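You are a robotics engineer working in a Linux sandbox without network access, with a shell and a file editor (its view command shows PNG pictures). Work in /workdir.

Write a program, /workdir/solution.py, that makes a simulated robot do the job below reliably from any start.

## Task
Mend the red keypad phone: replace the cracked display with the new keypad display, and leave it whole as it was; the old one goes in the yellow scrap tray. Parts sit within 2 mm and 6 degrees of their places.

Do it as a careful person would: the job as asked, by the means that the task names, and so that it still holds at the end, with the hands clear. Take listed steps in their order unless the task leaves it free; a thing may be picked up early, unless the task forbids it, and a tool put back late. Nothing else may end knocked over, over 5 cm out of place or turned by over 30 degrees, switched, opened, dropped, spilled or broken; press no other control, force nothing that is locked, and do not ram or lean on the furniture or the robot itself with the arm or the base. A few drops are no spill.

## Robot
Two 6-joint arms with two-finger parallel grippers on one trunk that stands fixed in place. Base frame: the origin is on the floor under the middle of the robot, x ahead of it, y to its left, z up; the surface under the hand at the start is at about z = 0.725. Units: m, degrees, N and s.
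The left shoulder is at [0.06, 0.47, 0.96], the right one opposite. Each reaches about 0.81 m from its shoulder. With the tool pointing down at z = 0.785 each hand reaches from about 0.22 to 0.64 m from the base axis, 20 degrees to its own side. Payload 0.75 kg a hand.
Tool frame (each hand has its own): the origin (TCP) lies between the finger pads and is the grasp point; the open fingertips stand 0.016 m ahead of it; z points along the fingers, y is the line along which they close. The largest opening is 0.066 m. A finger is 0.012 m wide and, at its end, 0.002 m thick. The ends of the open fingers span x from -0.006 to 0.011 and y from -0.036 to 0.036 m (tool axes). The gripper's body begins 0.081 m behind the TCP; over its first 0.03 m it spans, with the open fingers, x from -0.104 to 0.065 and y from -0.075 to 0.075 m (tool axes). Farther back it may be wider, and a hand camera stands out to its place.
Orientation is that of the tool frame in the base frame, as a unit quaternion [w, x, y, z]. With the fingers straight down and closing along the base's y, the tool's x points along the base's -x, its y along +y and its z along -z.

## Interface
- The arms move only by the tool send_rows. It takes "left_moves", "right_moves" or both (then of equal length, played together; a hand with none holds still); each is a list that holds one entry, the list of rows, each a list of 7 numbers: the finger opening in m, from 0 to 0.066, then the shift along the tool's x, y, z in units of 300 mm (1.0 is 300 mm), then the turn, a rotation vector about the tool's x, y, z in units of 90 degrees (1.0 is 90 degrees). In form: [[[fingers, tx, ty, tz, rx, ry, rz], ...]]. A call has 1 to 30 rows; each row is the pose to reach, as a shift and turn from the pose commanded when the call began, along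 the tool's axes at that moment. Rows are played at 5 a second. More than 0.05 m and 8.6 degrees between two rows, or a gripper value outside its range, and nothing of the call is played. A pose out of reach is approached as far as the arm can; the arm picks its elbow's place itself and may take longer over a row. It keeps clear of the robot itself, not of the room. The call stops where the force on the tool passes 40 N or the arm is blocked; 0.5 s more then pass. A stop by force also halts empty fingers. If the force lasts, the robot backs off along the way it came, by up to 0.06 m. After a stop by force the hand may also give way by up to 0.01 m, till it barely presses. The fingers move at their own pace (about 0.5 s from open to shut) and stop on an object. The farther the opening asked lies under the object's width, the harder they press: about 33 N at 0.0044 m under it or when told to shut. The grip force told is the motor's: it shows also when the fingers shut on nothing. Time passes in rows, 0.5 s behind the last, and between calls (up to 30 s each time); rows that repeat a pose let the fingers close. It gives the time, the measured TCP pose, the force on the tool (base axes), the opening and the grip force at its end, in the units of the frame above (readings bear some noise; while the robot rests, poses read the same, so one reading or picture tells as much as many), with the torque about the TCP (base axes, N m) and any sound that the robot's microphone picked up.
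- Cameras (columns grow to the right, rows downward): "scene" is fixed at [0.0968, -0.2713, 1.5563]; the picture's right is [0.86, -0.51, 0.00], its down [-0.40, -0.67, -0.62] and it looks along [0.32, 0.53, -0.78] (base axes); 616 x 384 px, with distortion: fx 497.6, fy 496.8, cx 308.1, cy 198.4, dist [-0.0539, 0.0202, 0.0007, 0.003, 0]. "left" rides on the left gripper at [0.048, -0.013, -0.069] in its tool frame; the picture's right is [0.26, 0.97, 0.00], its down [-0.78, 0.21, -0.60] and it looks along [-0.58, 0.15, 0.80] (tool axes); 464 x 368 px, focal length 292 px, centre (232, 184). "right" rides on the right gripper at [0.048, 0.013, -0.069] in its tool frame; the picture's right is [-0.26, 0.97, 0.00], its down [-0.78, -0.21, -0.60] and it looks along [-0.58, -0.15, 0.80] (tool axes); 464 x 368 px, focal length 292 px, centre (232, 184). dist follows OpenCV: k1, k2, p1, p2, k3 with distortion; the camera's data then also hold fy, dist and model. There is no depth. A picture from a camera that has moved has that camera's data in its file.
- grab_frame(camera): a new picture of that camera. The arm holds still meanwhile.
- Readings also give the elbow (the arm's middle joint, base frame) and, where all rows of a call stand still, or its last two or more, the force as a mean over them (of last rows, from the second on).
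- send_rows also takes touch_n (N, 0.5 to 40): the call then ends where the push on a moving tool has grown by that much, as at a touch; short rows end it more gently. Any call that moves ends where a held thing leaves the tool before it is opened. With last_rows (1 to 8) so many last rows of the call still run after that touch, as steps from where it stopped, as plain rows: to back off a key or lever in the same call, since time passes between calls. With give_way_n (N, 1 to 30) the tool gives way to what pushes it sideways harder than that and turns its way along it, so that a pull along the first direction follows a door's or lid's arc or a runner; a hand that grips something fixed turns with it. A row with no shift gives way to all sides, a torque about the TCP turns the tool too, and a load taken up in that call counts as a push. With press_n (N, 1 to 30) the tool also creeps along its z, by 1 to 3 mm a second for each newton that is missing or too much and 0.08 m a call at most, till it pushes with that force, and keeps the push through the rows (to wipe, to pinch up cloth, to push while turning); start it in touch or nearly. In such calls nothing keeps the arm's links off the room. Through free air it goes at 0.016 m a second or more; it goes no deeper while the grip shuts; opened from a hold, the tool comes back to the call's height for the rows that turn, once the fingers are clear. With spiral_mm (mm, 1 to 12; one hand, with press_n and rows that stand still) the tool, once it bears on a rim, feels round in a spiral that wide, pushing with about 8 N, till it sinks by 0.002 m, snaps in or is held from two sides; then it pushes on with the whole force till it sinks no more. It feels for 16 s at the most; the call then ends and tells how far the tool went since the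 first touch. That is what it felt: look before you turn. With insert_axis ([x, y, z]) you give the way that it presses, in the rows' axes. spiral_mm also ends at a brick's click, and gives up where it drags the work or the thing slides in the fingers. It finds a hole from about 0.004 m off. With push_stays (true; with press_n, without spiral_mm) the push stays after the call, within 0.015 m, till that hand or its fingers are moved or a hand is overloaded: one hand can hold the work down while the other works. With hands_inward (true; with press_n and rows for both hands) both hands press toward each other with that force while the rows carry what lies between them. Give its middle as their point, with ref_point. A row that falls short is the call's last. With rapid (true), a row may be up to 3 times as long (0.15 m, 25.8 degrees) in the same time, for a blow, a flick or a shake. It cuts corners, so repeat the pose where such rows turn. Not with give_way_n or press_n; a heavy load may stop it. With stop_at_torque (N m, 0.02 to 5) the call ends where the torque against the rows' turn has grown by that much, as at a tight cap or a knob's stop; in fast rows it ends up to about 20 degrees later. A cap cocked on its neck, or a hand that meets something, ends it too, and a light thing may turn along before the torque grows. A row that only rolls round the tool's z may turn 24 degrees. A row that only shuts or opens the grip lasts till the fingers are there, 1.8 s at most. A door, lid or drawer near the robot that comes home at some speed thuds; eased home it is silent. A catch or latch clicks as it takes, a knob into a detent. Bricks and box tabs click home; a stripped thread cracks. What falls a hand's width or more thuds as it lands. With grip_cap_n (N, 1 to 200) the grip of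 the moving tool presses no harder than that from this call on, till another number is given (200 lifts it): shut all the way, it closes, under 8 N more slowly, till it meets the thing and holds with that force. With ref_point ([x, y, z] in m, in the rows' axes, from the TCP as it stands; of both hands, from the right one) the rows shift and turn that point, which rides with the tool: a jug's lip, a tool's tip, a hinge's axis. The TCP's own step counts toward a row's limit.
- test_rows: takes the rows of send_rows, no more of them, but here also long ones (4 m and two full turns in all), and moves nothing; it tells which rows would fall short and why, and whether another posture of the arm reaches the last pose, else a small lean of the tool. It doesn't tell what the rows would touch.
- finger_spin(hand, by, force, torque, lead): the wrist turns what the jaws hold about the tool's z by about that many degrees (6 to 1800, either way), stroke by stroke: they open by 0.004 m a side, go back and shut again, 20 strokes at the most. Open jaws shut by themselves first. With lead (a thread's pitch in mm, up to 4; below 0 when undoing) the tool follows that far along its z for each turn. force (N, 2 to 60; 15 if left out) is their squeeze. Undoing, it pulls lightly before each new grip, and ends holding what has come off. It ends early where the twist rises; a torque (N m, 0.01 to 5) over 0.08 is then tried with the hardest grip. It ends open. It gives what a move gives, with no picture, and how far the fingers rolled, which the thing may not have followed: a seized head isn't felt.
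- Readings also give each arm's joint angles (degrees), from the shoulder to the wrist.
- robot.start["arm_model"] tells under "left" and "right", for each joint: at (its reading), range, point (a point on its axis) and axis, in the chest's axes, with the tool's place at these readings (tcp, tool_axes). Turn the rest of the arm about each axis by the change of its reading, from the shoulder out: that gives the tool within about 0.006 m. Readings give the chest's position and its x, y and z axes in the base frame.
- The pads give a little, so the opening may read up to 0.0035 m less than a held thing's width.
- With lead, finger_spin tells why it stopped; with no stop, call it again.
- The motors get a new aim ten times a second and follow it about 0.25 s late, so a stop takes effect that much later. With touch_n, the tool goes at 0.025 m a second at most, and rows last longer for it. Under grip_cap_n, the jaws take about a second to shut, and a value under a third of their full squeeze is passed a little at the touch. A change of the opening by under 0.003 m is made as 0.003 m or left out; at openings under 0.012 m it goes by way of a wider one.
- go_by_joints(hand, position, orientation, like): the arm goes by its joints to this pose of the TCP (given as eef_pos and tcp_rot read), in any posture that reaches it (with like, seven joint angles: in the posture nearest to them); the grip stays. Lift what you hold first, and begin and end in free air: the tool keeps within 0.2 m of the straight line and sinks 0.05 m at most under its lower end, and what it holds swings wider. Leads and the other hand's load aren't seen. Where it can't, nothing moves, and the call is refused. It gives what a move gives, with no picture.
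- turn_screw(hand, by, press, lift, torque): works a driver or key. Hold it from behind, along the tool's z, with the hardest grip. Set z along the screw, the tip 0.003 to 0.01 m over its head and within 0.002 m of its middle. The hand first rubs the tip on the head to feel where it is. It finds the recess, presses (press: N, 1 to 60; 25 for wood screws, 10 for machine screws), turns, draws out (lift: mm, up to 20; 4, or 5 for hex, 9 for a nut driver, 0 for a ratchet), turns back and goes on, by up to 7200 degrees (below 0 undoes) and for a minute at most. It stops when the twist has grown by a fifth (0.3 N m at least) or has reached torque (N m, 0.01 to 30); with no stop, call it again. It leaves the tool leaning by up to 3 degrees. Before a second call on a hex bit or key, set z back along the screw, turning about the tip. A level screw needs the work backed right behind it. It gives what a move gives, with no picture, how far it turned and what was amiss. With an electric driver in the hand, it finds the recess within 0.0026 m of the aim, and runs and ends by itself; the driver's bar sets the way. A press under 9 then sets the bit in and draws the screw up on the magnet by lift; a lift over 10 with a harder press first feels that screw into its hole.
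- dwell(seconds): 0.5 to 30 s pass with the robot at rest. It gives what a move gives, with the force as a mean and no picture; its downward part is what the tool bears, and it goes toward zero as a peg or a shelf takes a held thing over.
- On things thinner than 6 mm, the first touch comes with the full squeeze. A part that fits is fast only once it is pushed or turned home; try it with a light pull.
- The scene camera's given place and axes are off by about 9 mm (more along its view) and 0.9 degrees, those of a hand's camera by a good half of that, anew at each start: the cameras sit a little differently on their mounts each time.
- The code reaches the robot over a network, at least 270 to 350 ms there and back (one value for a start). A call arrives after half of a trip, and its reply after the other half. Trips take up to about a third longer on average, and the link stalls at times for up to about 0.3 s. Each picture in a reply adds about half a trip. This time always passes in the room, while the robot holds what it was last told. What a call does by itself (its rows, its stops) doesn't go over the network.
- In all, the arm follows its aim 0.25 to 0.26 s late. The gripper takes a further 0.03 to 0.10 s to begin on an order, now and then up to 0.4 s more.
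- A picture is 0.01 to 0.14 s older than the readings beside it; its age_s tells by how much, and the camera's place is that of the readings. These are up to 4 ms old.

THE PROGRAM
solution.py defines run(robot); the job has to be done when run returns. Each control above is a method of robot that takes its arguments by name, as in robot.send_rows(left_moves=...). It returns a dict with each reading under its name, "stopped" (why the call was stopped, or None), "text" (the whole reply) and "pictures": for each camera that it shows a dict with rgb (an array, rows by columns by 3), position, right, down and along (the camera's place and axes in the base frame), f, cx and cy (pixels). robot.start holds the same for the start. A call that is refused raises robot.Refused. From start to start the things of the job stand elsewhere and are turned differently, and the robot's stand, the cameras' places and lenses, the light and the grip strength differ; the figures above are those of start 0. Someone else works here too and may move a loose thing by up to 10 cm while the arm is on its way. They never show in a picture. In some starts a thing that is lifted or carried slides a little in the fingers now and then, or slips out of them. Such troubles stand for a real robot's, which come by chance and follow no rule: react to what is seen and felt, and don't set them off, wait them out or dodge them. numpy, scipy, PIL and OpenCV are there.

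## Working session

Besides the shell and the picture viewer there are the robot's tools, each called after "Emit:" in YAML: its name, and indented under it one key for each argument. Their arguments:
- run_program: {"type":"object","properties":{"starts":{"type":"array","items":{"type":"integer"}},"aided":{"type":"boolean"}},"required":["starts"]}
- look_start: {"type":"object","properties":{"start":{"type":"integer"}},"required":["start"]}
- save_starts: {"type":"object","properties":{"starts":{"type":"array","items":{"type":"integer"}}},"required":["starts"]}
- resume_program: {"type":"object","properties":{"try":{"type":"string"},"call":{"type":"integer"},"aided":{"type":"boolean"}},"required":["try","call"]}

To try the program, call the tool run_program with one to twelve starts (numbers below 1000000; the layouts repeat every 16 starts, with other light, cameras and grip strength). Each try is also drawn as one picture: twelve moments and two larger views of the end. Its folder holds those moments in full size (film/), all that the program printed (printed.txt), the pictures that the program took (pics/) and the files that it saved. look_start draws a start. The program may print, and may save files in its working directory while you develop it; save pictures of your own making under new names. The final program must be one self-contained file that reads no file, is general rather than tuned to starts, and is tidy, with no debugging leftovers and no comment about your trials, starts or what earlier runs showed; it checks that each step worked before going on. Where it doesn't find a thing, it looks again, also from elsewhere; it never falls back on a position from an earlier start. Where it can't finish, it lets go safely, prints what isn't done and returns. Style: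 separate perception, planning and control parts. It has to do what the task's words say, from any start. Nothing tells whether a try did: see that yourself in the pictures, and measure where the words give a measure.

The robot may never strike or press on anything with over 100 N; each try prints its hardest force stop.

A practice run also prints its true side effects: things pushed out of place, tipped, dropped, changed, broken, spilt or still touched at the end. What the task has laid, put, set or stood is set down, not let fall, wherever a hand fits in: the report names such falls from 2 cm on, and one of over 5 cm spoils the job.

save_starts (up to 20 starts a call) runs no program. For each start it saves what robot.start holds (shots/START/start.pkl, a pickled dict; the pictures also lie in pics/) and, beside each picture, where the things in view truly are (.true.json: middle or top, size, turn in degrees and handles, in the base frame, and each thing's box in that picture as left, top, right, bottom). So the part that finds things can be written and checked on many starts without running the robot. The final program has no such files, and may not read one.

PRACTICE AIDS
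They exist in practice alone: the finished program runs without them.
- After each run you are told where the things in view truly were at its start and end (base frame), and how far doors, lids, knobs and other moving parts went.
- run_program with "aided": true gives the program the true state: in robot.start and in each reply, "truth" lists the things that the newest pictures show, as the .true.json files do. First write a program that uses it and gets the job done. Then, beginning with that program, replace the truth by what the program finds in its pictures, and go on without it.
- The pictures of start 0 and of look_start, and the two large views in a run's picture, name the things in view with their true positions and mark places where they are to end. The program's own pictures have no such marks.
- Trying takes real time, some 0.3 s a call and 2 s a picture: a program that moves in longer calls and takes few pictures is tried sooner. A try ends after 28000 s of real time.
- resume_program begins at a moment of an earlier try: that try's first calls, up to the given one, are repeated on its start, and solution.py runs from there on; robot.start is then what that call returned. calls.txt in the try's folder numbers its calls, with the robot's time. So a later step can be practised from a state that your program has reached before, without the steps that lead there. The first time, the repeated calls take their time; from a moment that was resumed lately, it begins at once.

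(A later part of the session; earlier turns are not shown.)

Emit:
run_program:
  starts: [39,47,48,49,51,55,62,63,64,65,66,67]

```text
start 39: the program ran to its end; ended at 475 s after 318 calls; force stops 0; side effects: none; picture: runs/075_start39/film.png
truly, at the start (base frame, m): new keypad display middle [0.368, 0.075, 0.738], turned -90.0 degrees; grey keypad middle [0.343, 0.17, 0.763], turned -90.0 degrees; keypad phone body middle [0.37, 0.17, 0.753], turned -90.0 degrees; steel display bezel middle [0.392, 0.17, 0.76], turned -90.0 degrees; red front cover middle [0.37, 0.17, 0.76], turned -90.0 degrees; cracked display middle [0.392, 0.17, 0.758], turned -90.0 degrees; scrap top [0.37, -0.01, 0.733], turned -90.0 degrees; phone vice middle [0.37, 0.17, 0.742], turned -90.0 degrees; green repair mat middle [0.37, 0.17, 0.73], turned -90.0 degrees; spare battery middle [0.55, 0.265, 0.727], turned -84.0 degrees; spare battery middle [0.562, 0.18, 0.727], turned -93.0 degrees; yellow scrap tray middle [0.37, -0.01, 0.74], turned -90.0 degrees; yellow cleaning sponge middle [0.665, 0.215, 0.733]; spare battery middle [0.574, 0.095, 0.727], turned -88.0 degrees; stand rest middle [0.653, 0.592, 0.764], turned to 0.0 degrees (shut -15.0, open 30.0); red screwdriver middle [0.57, 0.013, 0.732], turned -86.0 degrees
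truly, at the end (base frame, m): new keypad display middle [0.391, 0.17, 0.758], turned -90.0 degrees; grey keypad middle [0.342, 0.17, 0.763], turned -90.0 degrees; keypad phone body middle [0.37, 0.17, 0.753], turned -90.0 degrees; steel display bezel middle [0.392, 0.17, 0.76], turned -91.0 degrees; red front cover middle [0.37, 0.17, 0.76], turned -90.0 degrees; cracked display middle [0.373, -0.012, 0.735], turned -138.0 degrees; scrap top [0.37, -0.01, 0.733], turned -90.0 degrees; phone vice middle [0.37, 0.17, 0.742], turned -90.0 degrees; heat knob middle [0.563, -0.457, 0.761], turned to 0.0 degrees (shut 0.0, open 120.0); green repair mat middle [0.37, 0.17, 0.73], turned -90.0 degrees; spare battery middle [0.55, 0.265, 0.727], turned -84.0 degrees; spare battery middle [0.562, 0.18, 0.727], turned -93.0 degrees; battery charger middle [0.57, -0.12, 0.737], turned -90.0 degrees; stand rest middle [0.653, 0.592, 0.764], turned to 0.0 degrees (shut -15.0, open 30.0); yellow cleaning sponge middle [0.665, 0.215, 0.733]; yellow scrap tray middle [0.37, -0.01, 0.74], turned -90.0 degrees
truly, parts that move: stand rest turns from -15 (shut) to 30 (open) degrees: 0 at the start, 0 to 0 on the way, 0 at the end; charger switch turns from -12 (shut) to 12 (open) degrees: -12 at the start, -12 to -12 on the way, -12 at the end; heat knob turns from 0 (shut) to 120 (open) degrees: 0 at the start, 0 to 0 on the way, 0 at the end

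start 47: the program ran to its end; ended at 684 s after 427 calls; force stops 0; side effects: none; picture: runs/075_start47/film.png
truly, at the start (base frame, m): new keypad display middle [0.467, -0.025, 0.738], turned -90.0 degrees; grey keypad middle [0.442, 0.07, 0.763], turned -90.0 degrees; keypad phone body middle [0.47, 0.07, 0.753], turned -90.0 degrees; steel display bezel middle [0.491, 0.07, 0.76], turned -90.0 degrees; red front cover middle [0.47, 0.07, 0.76], turned -90.0 degrees; cracked display middle [0.491, 0.07, 0.758], turned -90.0 degrees; scrap top [0.47, -0.11, 0.733], turned -90.0 degrees; yellow scrap tray middle [0.47, -0.11, 0.74], turned -90.0 degrees; phone vice middle [0.47, 0.07, 0.742], turned -90.0 degrees; green repair mat middle [0.47, 0.07, 0.73], turned -90.0 degrees; charger switch middle [0.625, -0.25, 0.747], turned to -12.0 degrees (shut -12.0, open 12.0); red screwdriver middle [0.67, -0.087, 0.732], turned -86.0 degrees; battery charger middle [0.67, -0.22, 0.737], turned -90.0 degrees; spare battery middle [0.674, -0.005, 0.727], turned -88.0 degrees; spare battery middle [0.662, 0.08, 0.727], turned -93.0 degrees; spare battery middle [0.65, 0.165, 0.727], turned -84.0 degrees
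truly, at the end (base frame, m): new keypad display middle [0.49, 0.071, 0.758], turned -90.0 degrees; grey keypad middle [0.441, 0.07, 0.763], turned -90.0 degrees; keypad phone body middle [0.469, 0.071, 0.753], turned -90.0 degrees; steel display bezel middle [0.491, 0.071, 0.76], turned -90.0 degrees; red front cover middle [0.469, 0.071, 0.76], turned -90.0 degrees; cracked display middle [0.473, -0.113, 0.735], turned -138.0 degrees; scrap top [0.47, -0.11, 0.733], turned -90.0 degrees; yellow scrap tray middle [0.47, -0.11, 0.74], turned -90.0 degrees; charger switch middle [0.625, -0.25, 0.747], turned to -12.0 degrees (shut -12.0, open 12.0); phone vice middle [0.469, 0.071, 0.742], turned -90.0 degrees; green repair mat middle [0.469, 0.07, 0.73], turned -90.0 degrees; heat knob middle [0.663, -0.557, 0.761], turned to 0.0 degrees (shut 0.0, open 120.0); battery charger middle [0.67, -0.22, 0.737], turned -90.0 degrees
truly, parts that move: charger switch turns from -12 (shut) to 12 (open) degrees: -12 at the start, -12 to -12 on the way, -12 at the end; heat knob turns from 0 (shut) to 120 (open) degrees: 0 at the start, 0 to 0 on the way, 0 at the end
trouble: a move ended early (stopped in row 6 (left hand): the held thing left the tool; the commanded pose is now the measured one)
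trouble: a move ended early (stopped in row 7 (left hand): the held thing left the tool; the commanded pose is now the measured one)

start 48: the program ran to its end; ended at 429 s after 289 calls; force stops 0; side effects: none; picture: runs/075_start48/film.png
truly, at the start (base frame, m): new keypad display middle [0.368, 0.075, 0.738], turned -90.0 degrees; grey keypad middle [0.343, 0.17, 0.763], turned -90.0 degrees; keypad phone body middle [0.37, 0.17, 0.753], turned -90.0 degrees; steel display bezel middle [0.392, 0.17, 0.76], turned -90.0 degrees; red front cover middle [0.37, 0.17, 0.76], turned -90.0 degrees; cracked display middle [0.392, 0.17, 0.758], turned -90.0 degrees; scrap top [0.37, -0.01, 0.733], turned -90.0 degrees; yellow scrap tray middle [0.37, -0.01, 0.74], turned -90.0 degrees; charger switch middle [0.525, -0.15, 0.747], turned to -12.0 degrees (shut -12.0, open 12.0); phone vice middle [0.37, 0.17, 0.742], turned -90.0 degrees; red screwdriver middle [0.57, 0.013, 0.732], turned -86.0 degrees; green repair mat middle [0.37, 0.17, 0.73], turned -90.0 degrees; battery charger middle [0.57, -0.12, 0.737], turned -90.0 degrees; spare battery middle [0.55, 0.265, 0.727], turned -84.0 degrees; spare battery middle [0.574, 0.095, 0.727], turned -88.0 degrees; spare battery middle [0.562, 0.18, 0.727], turned -93.0 degrees
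truly, at the end (base frame, m): new keypad display middle [0.391, 0.17, 0.758], turned -90.0 degrees; grey keypad middle [0.342, 0.17, 0.763], turned -90.0 degrees; keypad phone body middle [0.37, 0.17, 0.753], turned -90.0 degrees; steel display bezel middle [0.391, 0.17, 0.76], turned -91.0 degrees; red front cover middle [0.37, 0.17, 0.76], turned -90.0 degrees; cracked display middle [0.371, -0.01, 0.735], turned -138.0 degrees; scrap top [0.37, -0.01, 0.733], turned -90.0 degrees; phone vice middle [0.37, 0.17, 0.742], turned -90.0 degrees; green repair mat middle [0.37, 0.17, 0.73], turned -90.0 degrees; heat knob middle [0.563, -0.457, 0.761], turned to 0.0 degrees (shut 0.0, open 120.0); spare battery middle [0.55, 0.265, 0.727], turned -84.0 degrees; charger switch middle [0.525, -0.15, 0.747], turned to -12.0 degrees (shut -12.0, open 12.0); spare battery middle [0.562, 0.18, 0.727], turned -93.0 degrees; battery charger middle [0.57, -0.12, 0.737], turned -90.0 degrees; stand rest middle [0.653, 0.592, 0.764], turned to 0.0 degrees (shut -15.0, open 30.0); yellow cleaning sponge middle [0.665, 0.215, 0.733]
truly, parts that move: charger switch turns from -12 (shut) to 12 (open) degrees: -12 at the start, -12 to -12 on the way, -12 at the end; stand rest turns from -15 (shut) to 30 (open) degrees: 0 at the start, 0 to 0 on the way, 0 at the end; heat knob turns from 0 (shut) to 120 (open) degrees: 0 at the start, 0 to 0 on the way, 0 at the end

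start 49: the program ran to its end; ended at 449 s after 298 calls; force stops 0; side effects: none; picture: runs/075_start49/film.png
truly, at the start (base frame, m): new keypad display middle [0.467, -0.025, 0.738], turned -90.0 degrees; grey keypad middle [0.443, 0.07, 0.763], turned -90.0 degrees; keypad phone body middle [0.47, 0.07, 0.753], turned -90.0 degrees; steel display bezel middle [0.492, 0.07, 0.76], turned -90.0 degrees; red front cover middle [0.47, 0.07, 0.76], turned -90.0 degrees; cracked display middle [0.492, 0.07, 0.758], turned -90.0 degrees; scrap top [0.47, -0.11, 0.733], turned -90.0 degrees; phone vice middle [0.47, 0.07, 0.742], turned -90.0 degrees; green repair mat middle [0.47, 0.07, 0.73], turned -90.0 degrees; spare battery middle [0.65, 0.165, 0.727], turned -84.0 degrees; yellow scrap tray middle [0.47, -0.11, 0.74], turned -90.0 degrees; spare battery middle [0.662, 0.08, 0.727], turned -93.0 degrees; spare battery middle [0.674, -0.005, 0.727], turned -88.0 degrees; yellow cleaning sponge middle [0.765, 0.115, 0.733]
truly, at the end (base frame, m): new keypad display middle [0.491, 0.07, 0.758], turned -90.0 degrees; grey keypad middle [0.442, 0.07, 0.763], turned -90.0 degrees; keypad phone body middle [0.47, 0.07, 0.753], turned -90.0 degrees; steel display bezel middle [0.491, 0.07, 0.76], turned -90.0 degrees; red front cover middle [0.47, 0.07, 0.76], turned -90.0 degrees; cracked display middle [0.472, -0.114, 0.735], turned -138.0 degrees; yellow scrap tray middle [0.47, -0.11, 0.74], turned -90.0 degrees; charger switch middle [0.625, -0.25, 0.747], turned to -12.0 degrees (shut -12.0, open 12.0); phone vice middle [0.47, 0.07, 0.742], turned -90.0 degrees; green repair mat middle [0.47, 0.07, 0.73], turned -90.0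 degrees; heat knob middle [0.663, -0.557, 0.761], turned to 0.0 degrees (shut 0.0, open 120.0); battery charger middle [0.67, -0.22, 0.737], turned -90.0 degrees
truly, parts that move: charger switch turns from -12 (shut) to 12 (open) degrees: -12 at the start, -12 to -12 on the way, -12 at the end; stand rest turns from -15 (shut) to 30 (open) degrees: 0 at the start, 0 to 0 on the way, 0 at the end; heat knob turns from 0 (shut) to 120 (open) degrees: 0 at the start, 0 to 0 on the way, 0 at the end

start 51: the program ran to its end; ended at 451 s after 313 calls; force stops 0; side effects: none; picture: runs/075_start51/film.png
truly, at the start (base frame, m): new keypad display middle [0.367, 0.075, 0.738], turned -90.0 degrees; grey keypad middle [0.342, 0.17, 0.763], turned -90.0 degrees; keypad phone body middle [0.37, 0.17, 0.753], turned -90.0 degrees; steel display bezel middle [0.391, 0.17, 0.76], turned -90.0 degrees; red front cover middle [0.37, 0.17, 0.76], turned -90.0 degrees; cracked display middle [0.391, 0.17, 0.758], turned -90.0 degrees; scrap top [0.345, -0.014, 0.733], turned -102.0 degrees; yellow scrap tray middle [0.345, -0.014, 0.74], turned -102.0 degrees; phone vice middle [0.37, 0.17, 0.742], turned -90.0 degrees; green repair mat middle [0.37, 0.17, 0.73], turned -90.0 degrees; charger switch middle [0.525, -0.15, 0.747], turned to -12.0 degrees (shut -12.0, open 12.0); red screwdriver middle [0.57, 0.013, 0.732], turned -86.0 degrees; spare battery middle [0.55, 0.265, 0.727], turned -84.0 degrees; battery charger middle [0.57, -0.12, 0.737], turned -90.0 degrees; spare battery middle [0.562, 0.18, 0.727], turned -93.0 degrees; spare battery middle [0.574, 0.095, 0.727], turned -88.0 degrees
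truly, at the end (base frame, m): new keypad display middle [0.391, 0.17, 0.758], turned -90.0 degrees; grey keypad middle [0.342, 0.17, 0.763], turned -90.0 degrees; keypad phone body middle [0.37, 0.17, 0.753], turned -90.0 degrees; steel display bezel middle [0.391, 0.17, 0.76], turned -90.0 degrees; red front cover middle [0.37, 0.17, 0.76], turned -90.0 degrees; cracked display middle [0.342, -0.012, 0.735], turned -90.0 degrees; scrap top [0.345, -0.014, 0.733], turned -102.0 degrees; phone vice middle [0.37, 0.17, 0.742], turned -90.0 degrees; heat knob middle [0.563, -0.457, 0.761], turned to 0.0 degrees (shut 0.0, open 120.0); green repair mat middle [0.37, 0.17, 0.73], turned -90.0 degrees; spare battery middle [0.55, 0.265, 0.727], turned -84.0 degrees; spare battery middle [0.562, 0.18, 0.727], turned -93.0 degrees; battery charger middle [0.57, -0.12, 0.737], turned -90.0 degrees; stand rest middle [0.653, 0.592, 0.764], turned to 0.0 degrees (shut -15.0, open 30.0); yellow cleaning sponge middle [0.665, 0.215, 0.733]; yellow scrap tray middle [0.345, -0.014, 0.74], turned -102.0 degrees
truly, parts that move: charger switch turns from -12 (shut) to 12 (open) degrees: -12 at the start, -12 to -12 on the way, -12 at the end; stand rest turns from -15 (shut) to 30 (open) degrees: 0 at the start, 0 to 0 on the way, 0 at the end; heat knob turns from 0 (shut) to 120 (open) degrees: 0 at the start, 0 to 0 on the way, 0 at the end
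trouble: a move ended early (stopped in row 7 (left hand): the held thing left the tool; the commanded pose is now the measured one)

start 55: the program ran to its end; ended at 864 s after 298 calls; force stops 0; side effects: none; picture: runs/075_start55/film.png
truly, at the start (base frame, m): new keypad display middle [0.367, 0.075, 0.738], turned -90.0 degrees; grey keypad middle [0.342, 0.17, 0.763], turned -90.0 degrees; keypad phone body middle [0.37, 0.17, 0.753], turned -90.0 degrees; steel display bezel middle [0.391, 0.17, 0.76], turned -90.0 degrees; red front cover middle [0.37, 0.17, 0.76], turned -90.0 degrees; cracked display middle [0.391, 0.17, 0.758], turned -90.0 degrees; scrap top [0.37, -0.01, 0.733], turned -90.0 degrees; yellow scrap tray middle [0.37, -0.01, 0.74], turned -90.0 degrees; phone vice middle [0.37, 0.17, 0.742], turned -90.0 degrees; green repair mat middle [0.37, 0.17, 0.73], turned -90.0 degrees; charger switch middle [0.525, -0.15, 0.747], turned to -12.0 degrees (shut -12.0, open 12.0); spare battery middle [0.55, 0.265, 0.727], turned -84.0 degrees; red screwdriver middle [0.57, 0.013, 0.732], turned -86.0 degrees; battery charger middle [0.57, -0.12, 0.737], turned -90.0 degrees
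truly, at the end (base frame, m): new keypad display middle [0.38, 0.1, 0.736], turned 87.0 degrees; white key board middle [0.371, 0.245, 0.732], turned -91.0 degrees; grey keypad middle [0.372, 0.245, 0.737], turned -90.0 degrees; keypad phone body middle [0.37, 0.17, 0.753], turned -90.0 degrees; steel display bezel middle [0.366, 0.374, 0.731], turned -90.0 degrees; red front cover middle [0.369, 0.312, 0.733], turned -90.0 degrees; cracked display middle [0.371, -0.012, 0.735], turned -138.0 degrees; scrap top [0.37, -0.01, 0.733], turned -90.0 degrees; phone vice middle [0.37, 0.17, 0.742], turned -90.0 degrees; green repair mat middle [0.37, 0.17, 0.73], turned -90.0 degrees; heat knob middle [0.563, -0.457, 0.761], turned to 0.0 degrees (shut 0.0, open 120.0); spare battery middle [0.55, 0.265, 0.727], turned -84.0 degrees; spare battery middle [0.562, 0.18, 0.727], turned -93.0 degrees; battery charger middle [0.57, -0.12, 0.737], turned -90.0 degrees; stand rest middle [0.653, 0.592, 0.764], turned to 0.0 degrees (shut -15.0, open 30.0); yellow cleaning sponge middle [0.665, 0.215, 0.733]
truly, parts that move: charger switch turns from -12 (shut) to 12 (open) degrees: -12 at the start, -12 to -12 on the way, -12 at the end; stand rest turns from -15 (shut) to 30 (open) degrees: 0 at the start, 0 to 0 on the way, 0 at the end; heat knob turns from 0 (shut) to 120 (open) degrees: 0 at the start, 0 to 0 on the way, 0 at the end
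trouble: a move ended early (stopped in row 5 (left hand): the held thing left the tool; the commanded pose is now the measured one)
trouble: the new display is not where it was expected
trouble: the new display is not where it was expected
trouble: the new display is not to be found
trouble: the new display is not where it was expected
trouble: the new display is not to be found
trouble: the new display is not to be found
trouble: the new display is not where it was expected
trouble: the new display is not where it was expected
not done: fit the new display
not done: fit the bezel
not done: fit the keypad with the key board
not done: fit the cover

start 62: the program ran to its end; ended at 425 s after 291 calls; force stops 0; side effects: none; picture: runs/075_start62/film.png
truly, at the start (base frame, m): new keypad display middle [0.467, -0.025, 0.738], turned -90.0 degrees; grey keypad middle [0.443, 0.07, 0.763], turned -90.0 degrees; keypad phone body middle [0.47, 0.07, 0.753], turned -90.0 degrees; steel display bezel middle [0.492, 0.07, 0.76], turned -90.0 degrees; red front cover middle [0.47, 0.07, 0.76], turned -90.0 degrees; cracked display middle [0.492, 0.07, 0.758], turned -90.0 degrees; scrap top [0.47, -0.11, 0.733], turned -90.0 degrees; phone vice middle [0.47, 0.07, 0.742], turned -90.0 degrees; green repair mat middle [0.47, 0.07, 0.73], turned -90.0 degrees; yellow scrap tray middle [0.47, -0.11, 0.74], turned -90.0 degrees; spare battery middle [0.65, 0.165, 0.727], turned -84.0 degrees; spare battery middle [0.662, 0.08, 0.727], turned -93.0 degrees; charger switch middle [0.625, -0.25, 0.747], turned to -12.0 degrees (shut -12.0, open 12.0)
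truly, at the end (base frame, m): new keypad display middle [0.491, 0.07, 0.758], turned -90.0 degrees; grey keypad middle [0.442, 0.07, 0.763], turned -90.0 degrees; keypad phone body middle [0.47, 0.07, 0.753], turned -90.0 degrees; steel display bezel middle [0.491, 0.07, 0.76], turned -90.0 degrees; red front cover middle [0.47, 0.07, 0.76], turned -90.0 degrees; cracked display middle [0.475, -0.114, 0.735], turned -138.0 degrees; scrap top [0.47, -0.11, 0.733], turned -90.0 degrees; yellow scrap tray middle [0.47, -0.11, 0.74], turned -90.0 degrees; charger switch middle [0.625, -0.25, 0.747], turned to -12.0 degrees (shut -12.0, open 12.0); phone vice middle [0.47, 0.07, 0.742], turned -90.0 degrees; green repair mat middle [0.47, 0.07, 0.73], turned -90.0 degrees; heat knob middle [0.663, -0.557, 0.761], turned to 0.0 degrees (shut 0.0, open 120.0); battery charger middle [0.67, -0.22, 0.737], turned -90.0 degrees
truly, parts that move: charger switch turns from -12 (shut) to 12 (open) degrees: -12 at the start, -12 to -12 on the way, -12 at the end; heat knob turns from 0 (shut) to 120 (open) degrees: 0 at the start, 0 to 0 on the way, 0 at the end; stand rest turns from -15 (shut) to 30 (open) degrees: 0 at the start, 0 to 0 on the way, 0 at the end

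start 63: the program ran to its end; ended at 527 s after 370 calls; force stops 0; side effects: none; picture: runs/075_start63/film.png
truly, at the start (base frame, m): new keypad display middle [0.467, -0.025, 0.738], turned -90.0 degrees; grey keypad middle [0.443, 0.07, 0.763], turned -90.0 degrees; keypad phone body middle [0.47, 0.07, 0.753], turned -90.0 degrees; steel display bezel middle [0.492, 0.07, 0.76], turned -90.0 degrees; red front cover middle [0.47, 0.07, 0.76], turned -90.0 degrees; cracked display middle [0.492, 0.07, 0.758], turned -90.0 degrees; scrap top [0.47, -0.11, 0.733], turned -90.0 degrees; phone vice middle [0.47, 0.07, 0.742], turned -90.0 degrees; green repair mat middle [0.47, 0.07, 0.73], turned -90.0 degrees; yellow scrap tray middle [0.47, -0.11, 0.74], turned -90.0 degrees; spare battery middle [0.65, 0.165, 0.727], turned -84.0 degrees; spare battery middle [0.662, 0.08, 0.727], turned -93.0 degrees
truly, at the end (base frame, m): new keypad display middle [0.491, 0.071, 0.758], turned -90.0 degrees; grey keypad middle [0.442, 0.071, 0.763], turned -90.0 degrees; steel display bezel middle [0.491, 0.07, 0.76], turned -90.0 degrees; red front cover middle [0.469, 0.07, 0.76], turned -90.0 degrees; cracked display middle [0.474, -0.114, 0.735], turned -138.0 degrees; yellow scrap tray middle [0.47, -0.11, 0.74], turned -90.0 degrees; charger switch middle [0.625, -0.25, 0.747], turned to -12.0 degrees (shut -12.0, open 12.0); phone vice middle [0.469, 0.07, 0.742], turned -90.0 degrees; green repair mat middle [0.47, 0.07, 0.73], turned -90.0 degrees; heat knob middle [0.663, -0.557, 0.761], turned to 0.0 degrees (shut 0.0, open 120.0); battery charger middle [0.67, -0.22, 0.737], turned -90.0 degrees
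truly, parts that move: charger switch turns from -12 (shut) to 12 (open) degrees: -12 at the start, -12 to -12 on the way, -12 at the end; stand rest turns from -15 (shut) to 30 (open) degrees: 0 at the start, 0 to 0 on the way, 0 at the end; heat knob turns from 0 (shut) to 120 (open) degrees: 0 at the start, 0 to 0 on the way, 0 at the end
trouble: a move ended early (stopped in row 5 (left hand): the held thing left the tool; the commanded pose is now the measured one)

start 64: the program ran to its end; ended at 433 s after 294 calls; force stops 0; side effects: none; picture: runs/075_start64/film.png
truly, at the start (base frame, m): new keypad display middle [0.367, 0.075, 0.738], turned -90.0 degrees; grey keypad middle [0.342, 0.17, 0.763], turned -90.0 degrees; keypad phone body middle [0.37, 0.17, 0.753], turned -90.0 degrees; steel display bezel middle [0.391, 0.17, 0.76], turned -90.0 degrees; red front cover middle [0.37, 0.17, 0.76], turned -90.0 degrees; cracked display middle [0.391, 0.17, 0.758], turned -90.0 degrees; scrap top [0.37, -0.01, 0.733], turned -90.0 degrees; yellow scrap tray middle [0.37, -0.01, 0.74], turned -90.0 degrees; phone vice middle [0.37, 0.17, 0.742], turned -90.0 degrees; spare battery middle [0.55, 0.265, 0.727], turned -84.0 degrees; green repair mat middle [0.37, 0.17, 0.73], turned -90.0 degrees; charger switch middle [0.525, -0.15, 0.747], turned to -12.0 degrees (shut -12.0, open 12.0); red screwdriver middle [0.57, 0.013, 0.732], turned -86.0 degrees; battery charger middle [0.57, -0.12, 0.737], turned -90.0 degrees; stand rest middle [0.653, 0.592, 0.764], turned to 0.0 degrees (shut -15.0, open 30.0); spare battery middle [0.574, 0.095, 0.727], turned -88.0 degrees
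truly, at the end (base frame, m): new keypad display middle [0.391, 0.17, 0.758], turned -90.0 degrees; grey keypad middle [0.342, 0.17, 0.763], turned -90.0 degrees; keypad phone body middle [0.37, 0.17, 0.753], turned -90.0 degrees; steel display bezel middle [0.392, 0.17, 0.76], turned -90.0 degrees; red front cover middle [0.37, 0.17, 0.76], turned -90.0 degrees; cracked display middle [0.37, -0.01, 0.735], turned -138.0 degrees; scrap top [0.37, -0.01, 0.733], turned -90.0 degrees; phone vice middle [0.37, 0.17, 0.742], turned -90.0 degrees; green repair mat middle [0.37, 0.17, 0.73], turned -90.0 degrees; heat knob middle [0.563, -0.457, 0.761], turned to 0.0 degrees (shut 0.0, open 120.0); spare battery middle [0.55, 0.265, 0.727], turned -84.0 degrees; charger switch middle [0.525, -0.15, 0.747], turned to -12.0 degrees (shut -12.0, open 12.0); spare battery middle [0.562, 0.18, 0.727], turned -93.0 degrees; battery charger middle [0.57, -0.12, 0.737], turned -90.0 degrees; stand rest middle [0.653, 0.592, 0.764], turned to 0.0 degrees (shut -15.0, open 30.0); yellow cleaning sponge middle [0.665, 0.215, 0.733]
truly, parts that move: charger switch turns from -12 (shut) to 12 (open) degrees: -12 at the start, -12 to -12 on the way, -12 at the end; stand rest turns from -15 (shut) to 30 (open) degrees: 0 at the start, 0 to 0 on the way, 0 at the end; heat knob turns from 0 (shut) to 120 (open) degrees: 0 at the start, 0 to 0 on the way, 0 at the end

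start 65: the program ran to its end; ended at 459 s after 312 calls; force stops 0; side effects: none; picture: runs/075_start65/film.png
truly, at the start (base frame, m): new keypad display middle [0.467, -0.025, 0.738], turned -90.0 degrees; grey keypad middle [0.443, 0.07, 0.763], turned -90.0 degrees; keypad phone body middle [0.47, 0.07, 0.753], turned -90.0 degrees; red front cover middle [0.47, 0.07, 0.76], turned -90.0 degrees; cracked display middle [0.492, 0.07, 0.758], turned -90.0 degrees; scrap top [0.47, -0.11, 0.733], turned -90.0 degrees; yellow scrap tray middle [0.47, -0.11, 0.74], turned -90.0 degrees; phone vice middle [0.47, 0.07, 0.742], turned -90.0 degrees; green repair mat middle [0.47, 0.07, 0.73], turned -90.0 degrees; charger switch middle [0.625, -0.25, 0.747], turned to -12.0 degrees (shut -12.0, open 12.0); battery charger middle [0.67, -0.22, 0.737], turned -90.0 degrees; red screwdriver middle [0.67, -0.087, 0.732], turned -86.0 degrees; spare battery middle [0.65, 0.165, 0.727], turned -84.0 degrees; spare battery middle [0.662, 0.08, 0.727], turned -93.0 degrees; spare battery middle [0.674, -0.005, 0.727], turned -88.0 degrees
truly, at the end (base frame, m): new keypad display middle [0.491, 0.07, 0.758], turned -90.0 degrees; grey keypad middle [0.443, 0.07, 0.763], turned -90.0 degrees; steel display bezel middle [0.492, 0.07, 0.76], turned -90.0 degrees; red front cover middle [0.47, 0.07, 0.76], turned -90.0 degrees; cracked display middle [0.473, -0.114, 0.735], turned -138.0 degrees; scrap top [0.47, -0.109, 0.733], turned -90.0 degrees; yellow scrap tray middle [0.47, -0.109, 0.74], turned -90.0 degrees; charger switch middle [0.625, -0.25, 0.747], turned to -12.0 degrees (shut -12.0, open 12.0); phone vice middle [0.47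, 0.07, 0.742], turned -90.0 degrees; green repair mat middle [0.47, 0.07, 0.73], turned -90.0 degrees; heat knob middle [0.663, -0.557, 0.761], turned to 0.0 degrees (shut 0.0, open 120.0); battery charger middle [0.67, -0.22, 0.737], turned -90.0 degrees
truly, parts that move: charger switch turns from -12 (shut) to 12 (open) degrees: -12 at the start, -12 to -12 on the way, -12 at the end; heat knob turns from 0 (shut) to 120 (open) degrees: 0 at the start, 0 to 0 on the way, 0 at the end; stand rest turns from -15 (shut) to 30 (open) degrees: 0 at the start, 0 to 0 on the way, 0 at the end

start 66: the program ran to its end; ended at 507 s after 354 calls; force stops 0; side effects: none; picture: runs/075_start66/film.png
truly, at the start (base frame, m): new keypad display middle [0.367, -0.075, 0.738], turned -90.0 degrees; grey keypad middle [0.343, 0.02, 0.763], turned -90.0 degrees; keypad phone body middle [0.37, 0.02, 0.753], turned -90.0 degrees; steel display bezel middle [0.392, 0.02, 0.76], turned -90.0 degrees; red front cover middle [0.37, 0.02, 0.76], turned -90.0 degrees; cracked display middle [0.392, 0.02, 0.758], turned -90.0 degrees; scrap top [0.37, -0.16, 0.733], turned -90.0 degrees; phone vice middle [0.37, 0.02, 0.742], turned -90.0 degrees; green repair mat middle [0.37, 0.02, 0.73], turned -90.0 degrees; yellow scrap tray middle [0.37, -0.16, 0.74], turned -90.0 degrees; charger switch middle [0.525, -0.3, 0.747], turned to -12.0 degrees (shut -12.0, open 12.0); spare battery middle [0.55, 0.115, 0.727], turned -84.0 degrees; spare battery middle [0.562, 0.03, 0.727], turned -93.0 degrees; red screwdriver middle [0.57, -0.137, 0.732], turned -86.0 degrees; battery charger middle [0.57, -0.27, 0.737], turned -90.0 degrees; spare battery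 middle [0.574, -0.055, 0.727], turned -88.0 degrees
truly, at the end (base frame, m): new keypad display middle [0.392, 0.02, 0.758], turned -90.0 degrees; grey keypad middle [0.343, 0.02, 0.763], turned -90.0 degrees; keypad phone body middle [0.37, 0.02, 0.753], turned -90.0 degrees; steel display bezel middle [0.392, 0.02, 0.76], turned -90.0 degrees; red front cover middle [0.37, 0.02, 0.76], turned -90.0 degrees; cracked display middle [0.372, -0.159, 0.735], turned -138.0 degrees; scrap top [0.37, -0.16, 0.733], turned -90.0 degrees; yellow scrap tray middle [0.37, -0.16, 0.74], turned -90.0 degrees; battery charger middle [0.57, -0.27, 0.737], turned -90.0 degrees; stand rest middle [0.653, 0.442, 0.764], turned to 0.0 degrees (shut -15.0, open 30.0); red screwdriver middle [0.57, -0.137, 0.732], turned -86.0 degrees; cleaning brush middle [0.63, 0.525, 0.735], turned -136.0 degrees; phone stand middle [0.672, 0.43, 0.74], turned -152.0 degrees; spare battery middle [0.55, 0.115, 0.727], turned -84.0 degrees; green circuit board middle [0.656, 0.509, 0.726], turned -103.0 degrees; phone vice middle [0.37, 0.02, 0.742], turned -90.0 degrees
truly, parts that move: charger switch turns from -12 (shut) to 12 (open) degrees: -12 at the start, -12 to -12 on the way, -12 at the end; heat knob turns from 0 (shut) to 120 (open) degrees: 0 at the start, 0 to 0 on the way, 0 at the end; stand rest turns from -15 (shut) to 30 (open) degrees: 0 at the start, 0 to 0 on the way, 0 at the end

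start 67: the program ran to its end; ended at 470 s after 319 calls; force stops 0; side effects: none; picture: runs/075_start67/film.png
truly, at the start (base frame, m): new keypad display middle [0.368, 0.075, 0.738], turned -90.0 degrees; grey keypad middle [0.343, 0.17, 0.763], turned -90.0 degrees; keypad phone body middle [0.37, 0.17, 0.753], turned -90.0 degrees; steel display bezel middle [0.392, 0.17, 0.76], turned -90.0 degrees; red front cover middle [0.37, 0.17, 0.76], turned -90.0 degrees; cracked display middle [0.392, 0.17, 0.758], turned -90.0 degrees; scrap top [0.345, -0.014, 0.733], turned -102.0 degrees; spare battery middle [0.55, 0.265, 0.727], turned -84.0 degrees; yellow scrap tray middle [0.345, -0.014, 0.74], turned -102.0 degrees; phone vice middle [0.37, 0.17, 0.742], turned -90.0 degrees; green repair mat middle [0.37, 0.17, 0.73], turned -90.0 degrees; spare battery middle [0.562, 0.18, 0.727], turned -93.0 degrees; yellow cleaning sponge middle [0.665, 0.215, 0.733]; stand rest middle [0.653, 0.592, 0.764], turned to 0.0 degrees (shut -15.0, open 30.0); spare battery middle [0.574, 0.095, 0.727], turned -88.0 degrees; charger switch middle [0.525, -0.15, 0.747], turned to -12.0 degrees (shut -12.0, open 12.0)
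truly, at the end (base frame, m): new keypad display middle [0.391, 0.17, 0.758], turned -90.0 degrees; grey keypad middle [0.343, 0.17, 0.763], turned -90.0 degrees; keypad phone body middle [0.37, 0.17, 0.753], turned -90.0 degrees; steel display bezel middle [0.392, 0.17, 0.76], turned -90.0 degrees; red front cover middle [0.37, 0.17, 0.76], turned -90.0 degrees; cracked display middle [0.343, -0.015, 0.735], turned -90.0 degrees; scrap top [0.345, -0.014, 0.733], turned -102.0 degrees; phone vice middle [0.37, 0.17, 0.742], turned -90.0 degrees; heat knob middle [0.563, -0.457, 0.761], turned to 0.0 degrees (shut 0.0, open 120.0); green repair mat middle [0.37, 0.17, 0.73], turned -90.0 degrees; spare battery middle [0.55, 0.265, 0.727], turned -84.0 degrees; spare battery middle [0.562, 0.18, 0.727], turned -93.0 degrees; battery charger middle [0.57, -0.12, 0.737], turned -90.0 degrees; stand rest middle [0.653, 0.592, 0.764], turned to 0.0 degrees (shut -15.0, open 30.0); yellow scrap tray middle [0.345, -0.014, 0.74], turned -102.0 degrees; yellow cleaning sponge middle [0.665, 0.215, 0.733]
truly, parts that move: stand rest turns from -15 (shut) to 30 (open) degrees: 0 at the start, 0 to 0 on the way, 0 at the end; charger switch turns from -12 (shut) to 12 (open) degrees: -12 at the start, -12 to -12 on the way, -12 at the end; heat knob turns from 0 (shut) to 120 (open) degrees: 0 at the start, 0 to 0 on the way, 0 at the end
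trouble: a move ended early (stopped in row 9 (left hand): the held thing left the tool; the commanded pose is now the measured one)
```

```bash
cd /workdir; grep -n "STEP 6" -A140 runs/075_start55/log.txt | cut -c1-170 | head -150
```

```text
102:STEP 6 fit new display call 123 t 177.7
103-        rise [ 0.01 -0.37  0.35 -0.13 -0.09 -0.12]
104-PLAN fitting new display left pinch 0 lean 9 z 3.1 op 47 [24.  0.  0.] cost 0.0 spare [124, 183, 175] clear [41, 63, 68] swing [51, 42, 42]
105-        travel [0.31 1.97 0.33 0.28 0.07 0.12]
106-    v031 new dis at [  0.03 -95.01   6.99  -0.31   0.69  -0.02] 1.00 187
107-    v032 new dis at [ -0.06 -94.55   6.94  -0.23   0.6    0.  ] 1.00 187
108-        settle 0 [ 0.06 -0.17 -0.04  0.24  0.1   0.06]
109-    v033 new dis at [ -0.05 -94.55   6.92  -0.2    0.49  -0.09] 1.00 187
110-        settle 0 [ 0.5   0.56  0.4   0.13 -0.12 -0.09]
111-        settle 1 [-0.69 -0.12 -0.25  0.01  0.23  0.13]
112-    v034 new dis at [  0.2  -94.55   6.68  -0.08   0.4    0.02] 1.00 187
113-        before [-0.96 -0.13  3.04  0.09 -9.17  0.  ]
114-        lift [-0.39 -0.19 10.51 -0.   -0.01  0.13] [-0.5 -0.6 -0.7]
115-    v035 new dis at [  0.24 -95.55  17.56   0.01  -0.1    0.22] 1.00 155
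116-        grasp [-0.62  0.03  3.11 -0.14 -8.91 -0.17] op 35.1 F [-0.5 -0.6 -0.7]
117-        rise [ 0.53  0.24 -0.75  0.12 -0.03  0.17]
118-      TEXT ['stopped in row 5 (left hand): the held thing left the tool; the commanded pose is now the measured one']
119-TROUBLE a move ended early (stopped in row 5 (left hand): the held thing left the tool; the commanded pose is now the measured one)
120-STEP 7 fit new display call 145 t 210.3
121-        rise [ 0.29 -1.86 -1.9  -0.2  -0.01 -0.22]
122-USE left
123-        travel [ 1.14  1.08  1.36 -0.06 -0.06  0.01]
124-   bench [0.02 0.04 0.1  0.26 0.01 0.01] 1.00 229 [70, 72, 229, 229, 229]
125-        travel [-1.53  2.34  0.75  0.4   0.11  0.46]
126-   spot v037 new display edges False 0 None
127-   spot v037 new display plain_edges False 0 None
128-   spot v037 new display edges True 0 None
129-   spot v037 new display plain_edges True 0 None
130-        travel [-0.16 -0.38 -1.87  0.06  0.25 -0.02]
131-   spot v038 new display edges False 2 None
132-   spot v038 new display plain_edges False 3 None
133-   spot v038 new display edges True 16 None
134-   spot v038 new display plain_edges True 23 None
135-        travel [ 1.15 -0.51 -0.79  0.17  0.13  0.31]
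136-   spot v039 new display edges False 1 None
137-   spot v039 new display plain_edges False 1 None
138-   spot v039 new display edges True 10 None
139-   spot v039 new display plain_edges True 14 None
140-        travel [-2.88  0.1  -1.22  0.17  0.01  0.17]
141-   spot v040 new display edges False 0 None
142-   spot v040 new display plain_edges False 0 None
143-   spot v040 new display edges True 1 (array([ 13., -64.,  26., -26., -12.,  -1.]), '0.67 0.67')
144-   spot v040 new display plain_edges True 1 (array([ 13., -64.,  26., -26., -12.,  -1.]), '0.67 0.67')
145-PLAN parking new display left pinch 0 lean 12 z 1.3 op 42 [ 50. -77.   0.] cost 22.3 spare [244, 115] clear [33, 86] swing [55, 46]
146-        travel [-0.36  0.53 -0.11  0.29  0.13 -0.01]
147-    v041 new dis NOT SEEN
148-TROUBLE the new display is not where it was expected
149-STEP 8 fit new display call 159 t 254.7
150-USE left
151-        travel [ 1.12 -1.08  1.39  0.12 -0.19 -0.35]
152-   bench [-0.08 -0.09  0.05 -0.29 -0.08  0.06] 1.00 227 [66, 66, 227, 227, 227]
153-        travel [-0.3   1.8  -0.35  0.54  0.15 -0.3 ]
154-   spot v043 new display edges False 0 None
155-   spot v043 new display plain_edges False 0 None
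156-   spot v043 new display edges True 0 None
157-   spot v043 new display plain_edges True 0 None
158-        travel [ 0.38 -2.1  -0.26  0.21  0.09 -0.03]
159-   spot v044 new display edges False 2 None
160-   spot v044 new display plain_edges False 4 None
161-   spot v044 new display edges True 17 None
162-   spot v044 new display plain_edges True 30 None
163-        travel [-1.28 -1.76 -0.18  0.05  0.23 -0.07]
164-   spot v045 new display edges False 0 None
165-   spot v045 new display plain_edges False 0 None
166-   spot v045 new display edges True 6 None
167-   spot v045 new display plain_edges True 11 None
168-        travel [-0.4  -0.21 -0.18  0.24 -0.02  0.03]
169-   spot v046 new display edges False 0 None
170-   spot v046 new display plain_edges False 0 None
171-   spot v046 new display edges True 1 (array([ 14., -66.,  15., -27.,   4.,  -3.]), '0.70 0.51')
172-   spot v046 new display plain_edges True 3 (array([ 14., -66.,  15., -27.,   4.,  -3.]), '0.70 0.51')
173-PLAN parking new display left pinch 5 lean 6 z 0.8 op 61 [ 60. -77.   0.] cost 20.7 spare [159, 60] clear [103, 144] swing [136, 135]
174-        travel [-0.04  0.16 -0.4   0.16 -0.11 -0.01]
175-      RIVAL 0.43 0.36 -> 0.55 0.46 [ 0.37  1.18  6.   14.43 -4.4   1.47]
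176-    v047 new dis NOT SEEN
177-TROUBLE the new display is not where it was expected
178-STEP 9 fit new display call 171 t 300.8
179-USE left
180-        travel [-0.08 -0.15 -0.32  0.11  0.12  0.32]
181-   bench [-0.41  0.18  0.03  0.07  0.08  0.06] 1.00 222 [70, 70, 222, 222, 222]
182-        travel [-0.63 -0.5   0.25  0.28  0.27  0.07]
183-   spot v049 new display edges False 0 None
184-   spot v049 new display plain_edges False 0 None
185-   spot v049 new display edges True 0 None
186-   spot v049 new display plain_edges True 0 None
187-        travel [-1.46 -3.01  2.12 -0.34 -0.15  0.05]
188-   spot v050 new display edges False 2 None
189-   spot v050 new display plain_edges False 4 None
190-   spot v050 new display edges True 18 None
191-   spot v050 new display plain_edges True 32 None
192-        travel [ 0.74 -0.02  0.25  0.06 -0.01 -0.04]
193-   spot v051 new display edges False 1 None
194-   spot v051 new display plain_edges False 1 None
195-   spot v051 new display edges True 4 None
196-   spot v051 new display plain_edges True 8 None
197-        travel [-0.57  0.46 -0.29  0.04  0.1   0.04]
198-   spot v052 new display edges False 0 None
199-   spot v052 new display plain_edges False 0 None
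200-   spot v052 new display edges True 1 None
201-   spot v052 new display plain_edges True 1 None
202-        travel [-0.69 -0.88  3.23 -0.16  0.   -0.15]
203-   spot v053 new display edges False 0 None
204-   spot v053 new display plain_edges False 0 None
205-   spot v053 new display edges True 0 None
206-   spot v053 new display plain_edges True 0 None
207-        travel [ 2.32  1.26 -1.33 -0.06  0.29  0.24]
208-   spot v054 new display edges False 2 None
209-   spot v054 new display plain_edges False 3 None
210-   spot v054 new display edges True 17 None
211-   spot v054 new display plain_edges True 23 None
212-        travel [-0.83  0.72 -1.01  0.02  0.24  0.2 ]
213-   spot v055 new display edges False 1 None
214-   spot v055 new display plain_edges False 1 None
215-   spot v055 new display edges True 8 None
216-   spot v055 new display plain_edges True 8 None
217-        travel [-1.98 -0.42  0.05  0.18 -0.08 -0.33]
218-   spot v056 new display edges False 1 None
219-   spot v056 new display plain_edges False 1 None
220-   spot v056 new display edges True 8 None
221-   spot v056 new display plain_edges True 8 None
222-        travel [ 0.14 -0.4   0.26 -0.05 -0.17  0.06]
223-   spot v057 new display edges False 0 None
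224-   spot v057 new display plain_edges False 0 None
225-   spot v057 new display edges True 0 None
226-   spot v057 new display plain_edges True 0 None
227-        travel [0.64 0.02 0.46 0.1  0.06 0.15]
228-   spot v058 new display edges False 2 None
229-   spot v058 new display plain_edges False 2 None
230-   spot v058 new display edges True 29 None
231-   spot v058 new display plain_edges True 48 None
232-        travel [ 0.79 -0.52  0.21 -0.18  0.01  0.17]
233-   spot v059 new display edges False 0 None
234-   spot v059 new display plain_edges False 0 None
235-   spot v059 new display edges True 0 None
236-   spot v059 new display plain_edges True 0 None
237-        travel [-0.01  0.89 -0.58  0.24  0.26  0.11]
238-   spot v060 new display edges False 0 None
239-   spot v060 new display plain_edges False 0 None
240-   spot v060 new display edges True 0 None
241-   spot v060 new display plain_edges True 3 None
242-TROUBLE the new display is not to be found
```

```bash
cd /workdir; cd runs/075_start55; python3 ../../dev/mont.py ../../tmp/m.png 3 1 v035.jpg v037.jpg v038.jpg v039.jpg v040.jpg v041.jpg; cat ../../dev/mont.py
```

```text
import sys,cv2,numpy as np,pickle,os
def load(f):
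    if f.endswith('.pkl'):
        r=pickle.load(open(f,'rb')); p=r['pictures'] if 'pictures' in r else {'x':r}
        return list(p.values())[0]['rgb'][:,:,::-1].copy()
    return cv2.imread(f)
def mont(files,out,cols=2,s=2,crop=None):
    ims=[]
    for f in files:
        im=load(f) if isinstance(f,str) else f
        if crop: im=im[crop[1]:crop[3],crop[0]:crop[2]]
        im=cv2.resize(im,None,fx=s,fy=s,interpolation=cv2.INTER_CUBIC)
        if isinstance(f,str): cv2.putText(im,os.path.basename(f)[:-4],(5,im.shape[0]-8),0,0.6,(0,255,255),2)
        ims.append(im)
    H=max(i.shape[0] for i in ims); W=max(i.shape[1] for i in ims)
    ims=[cv2.copyMakeBorder(i,0,H-i.shape[0],0,W-i.shape[1],cv2.BORDER_CONSTANT) for i in ims]
    while len(ims)%cols: ims.append(ims[0]*0)
    cv2.imwrite(out,np.vstack([np.hstack(ims[i:i+cols]) for i in range(0,len(ims),cols)]))
if __name__=='__main__':
    mont(sys.argv[4:],sys.argv[1],int(sys.argv[2]),float(sys.argv[3]))
```

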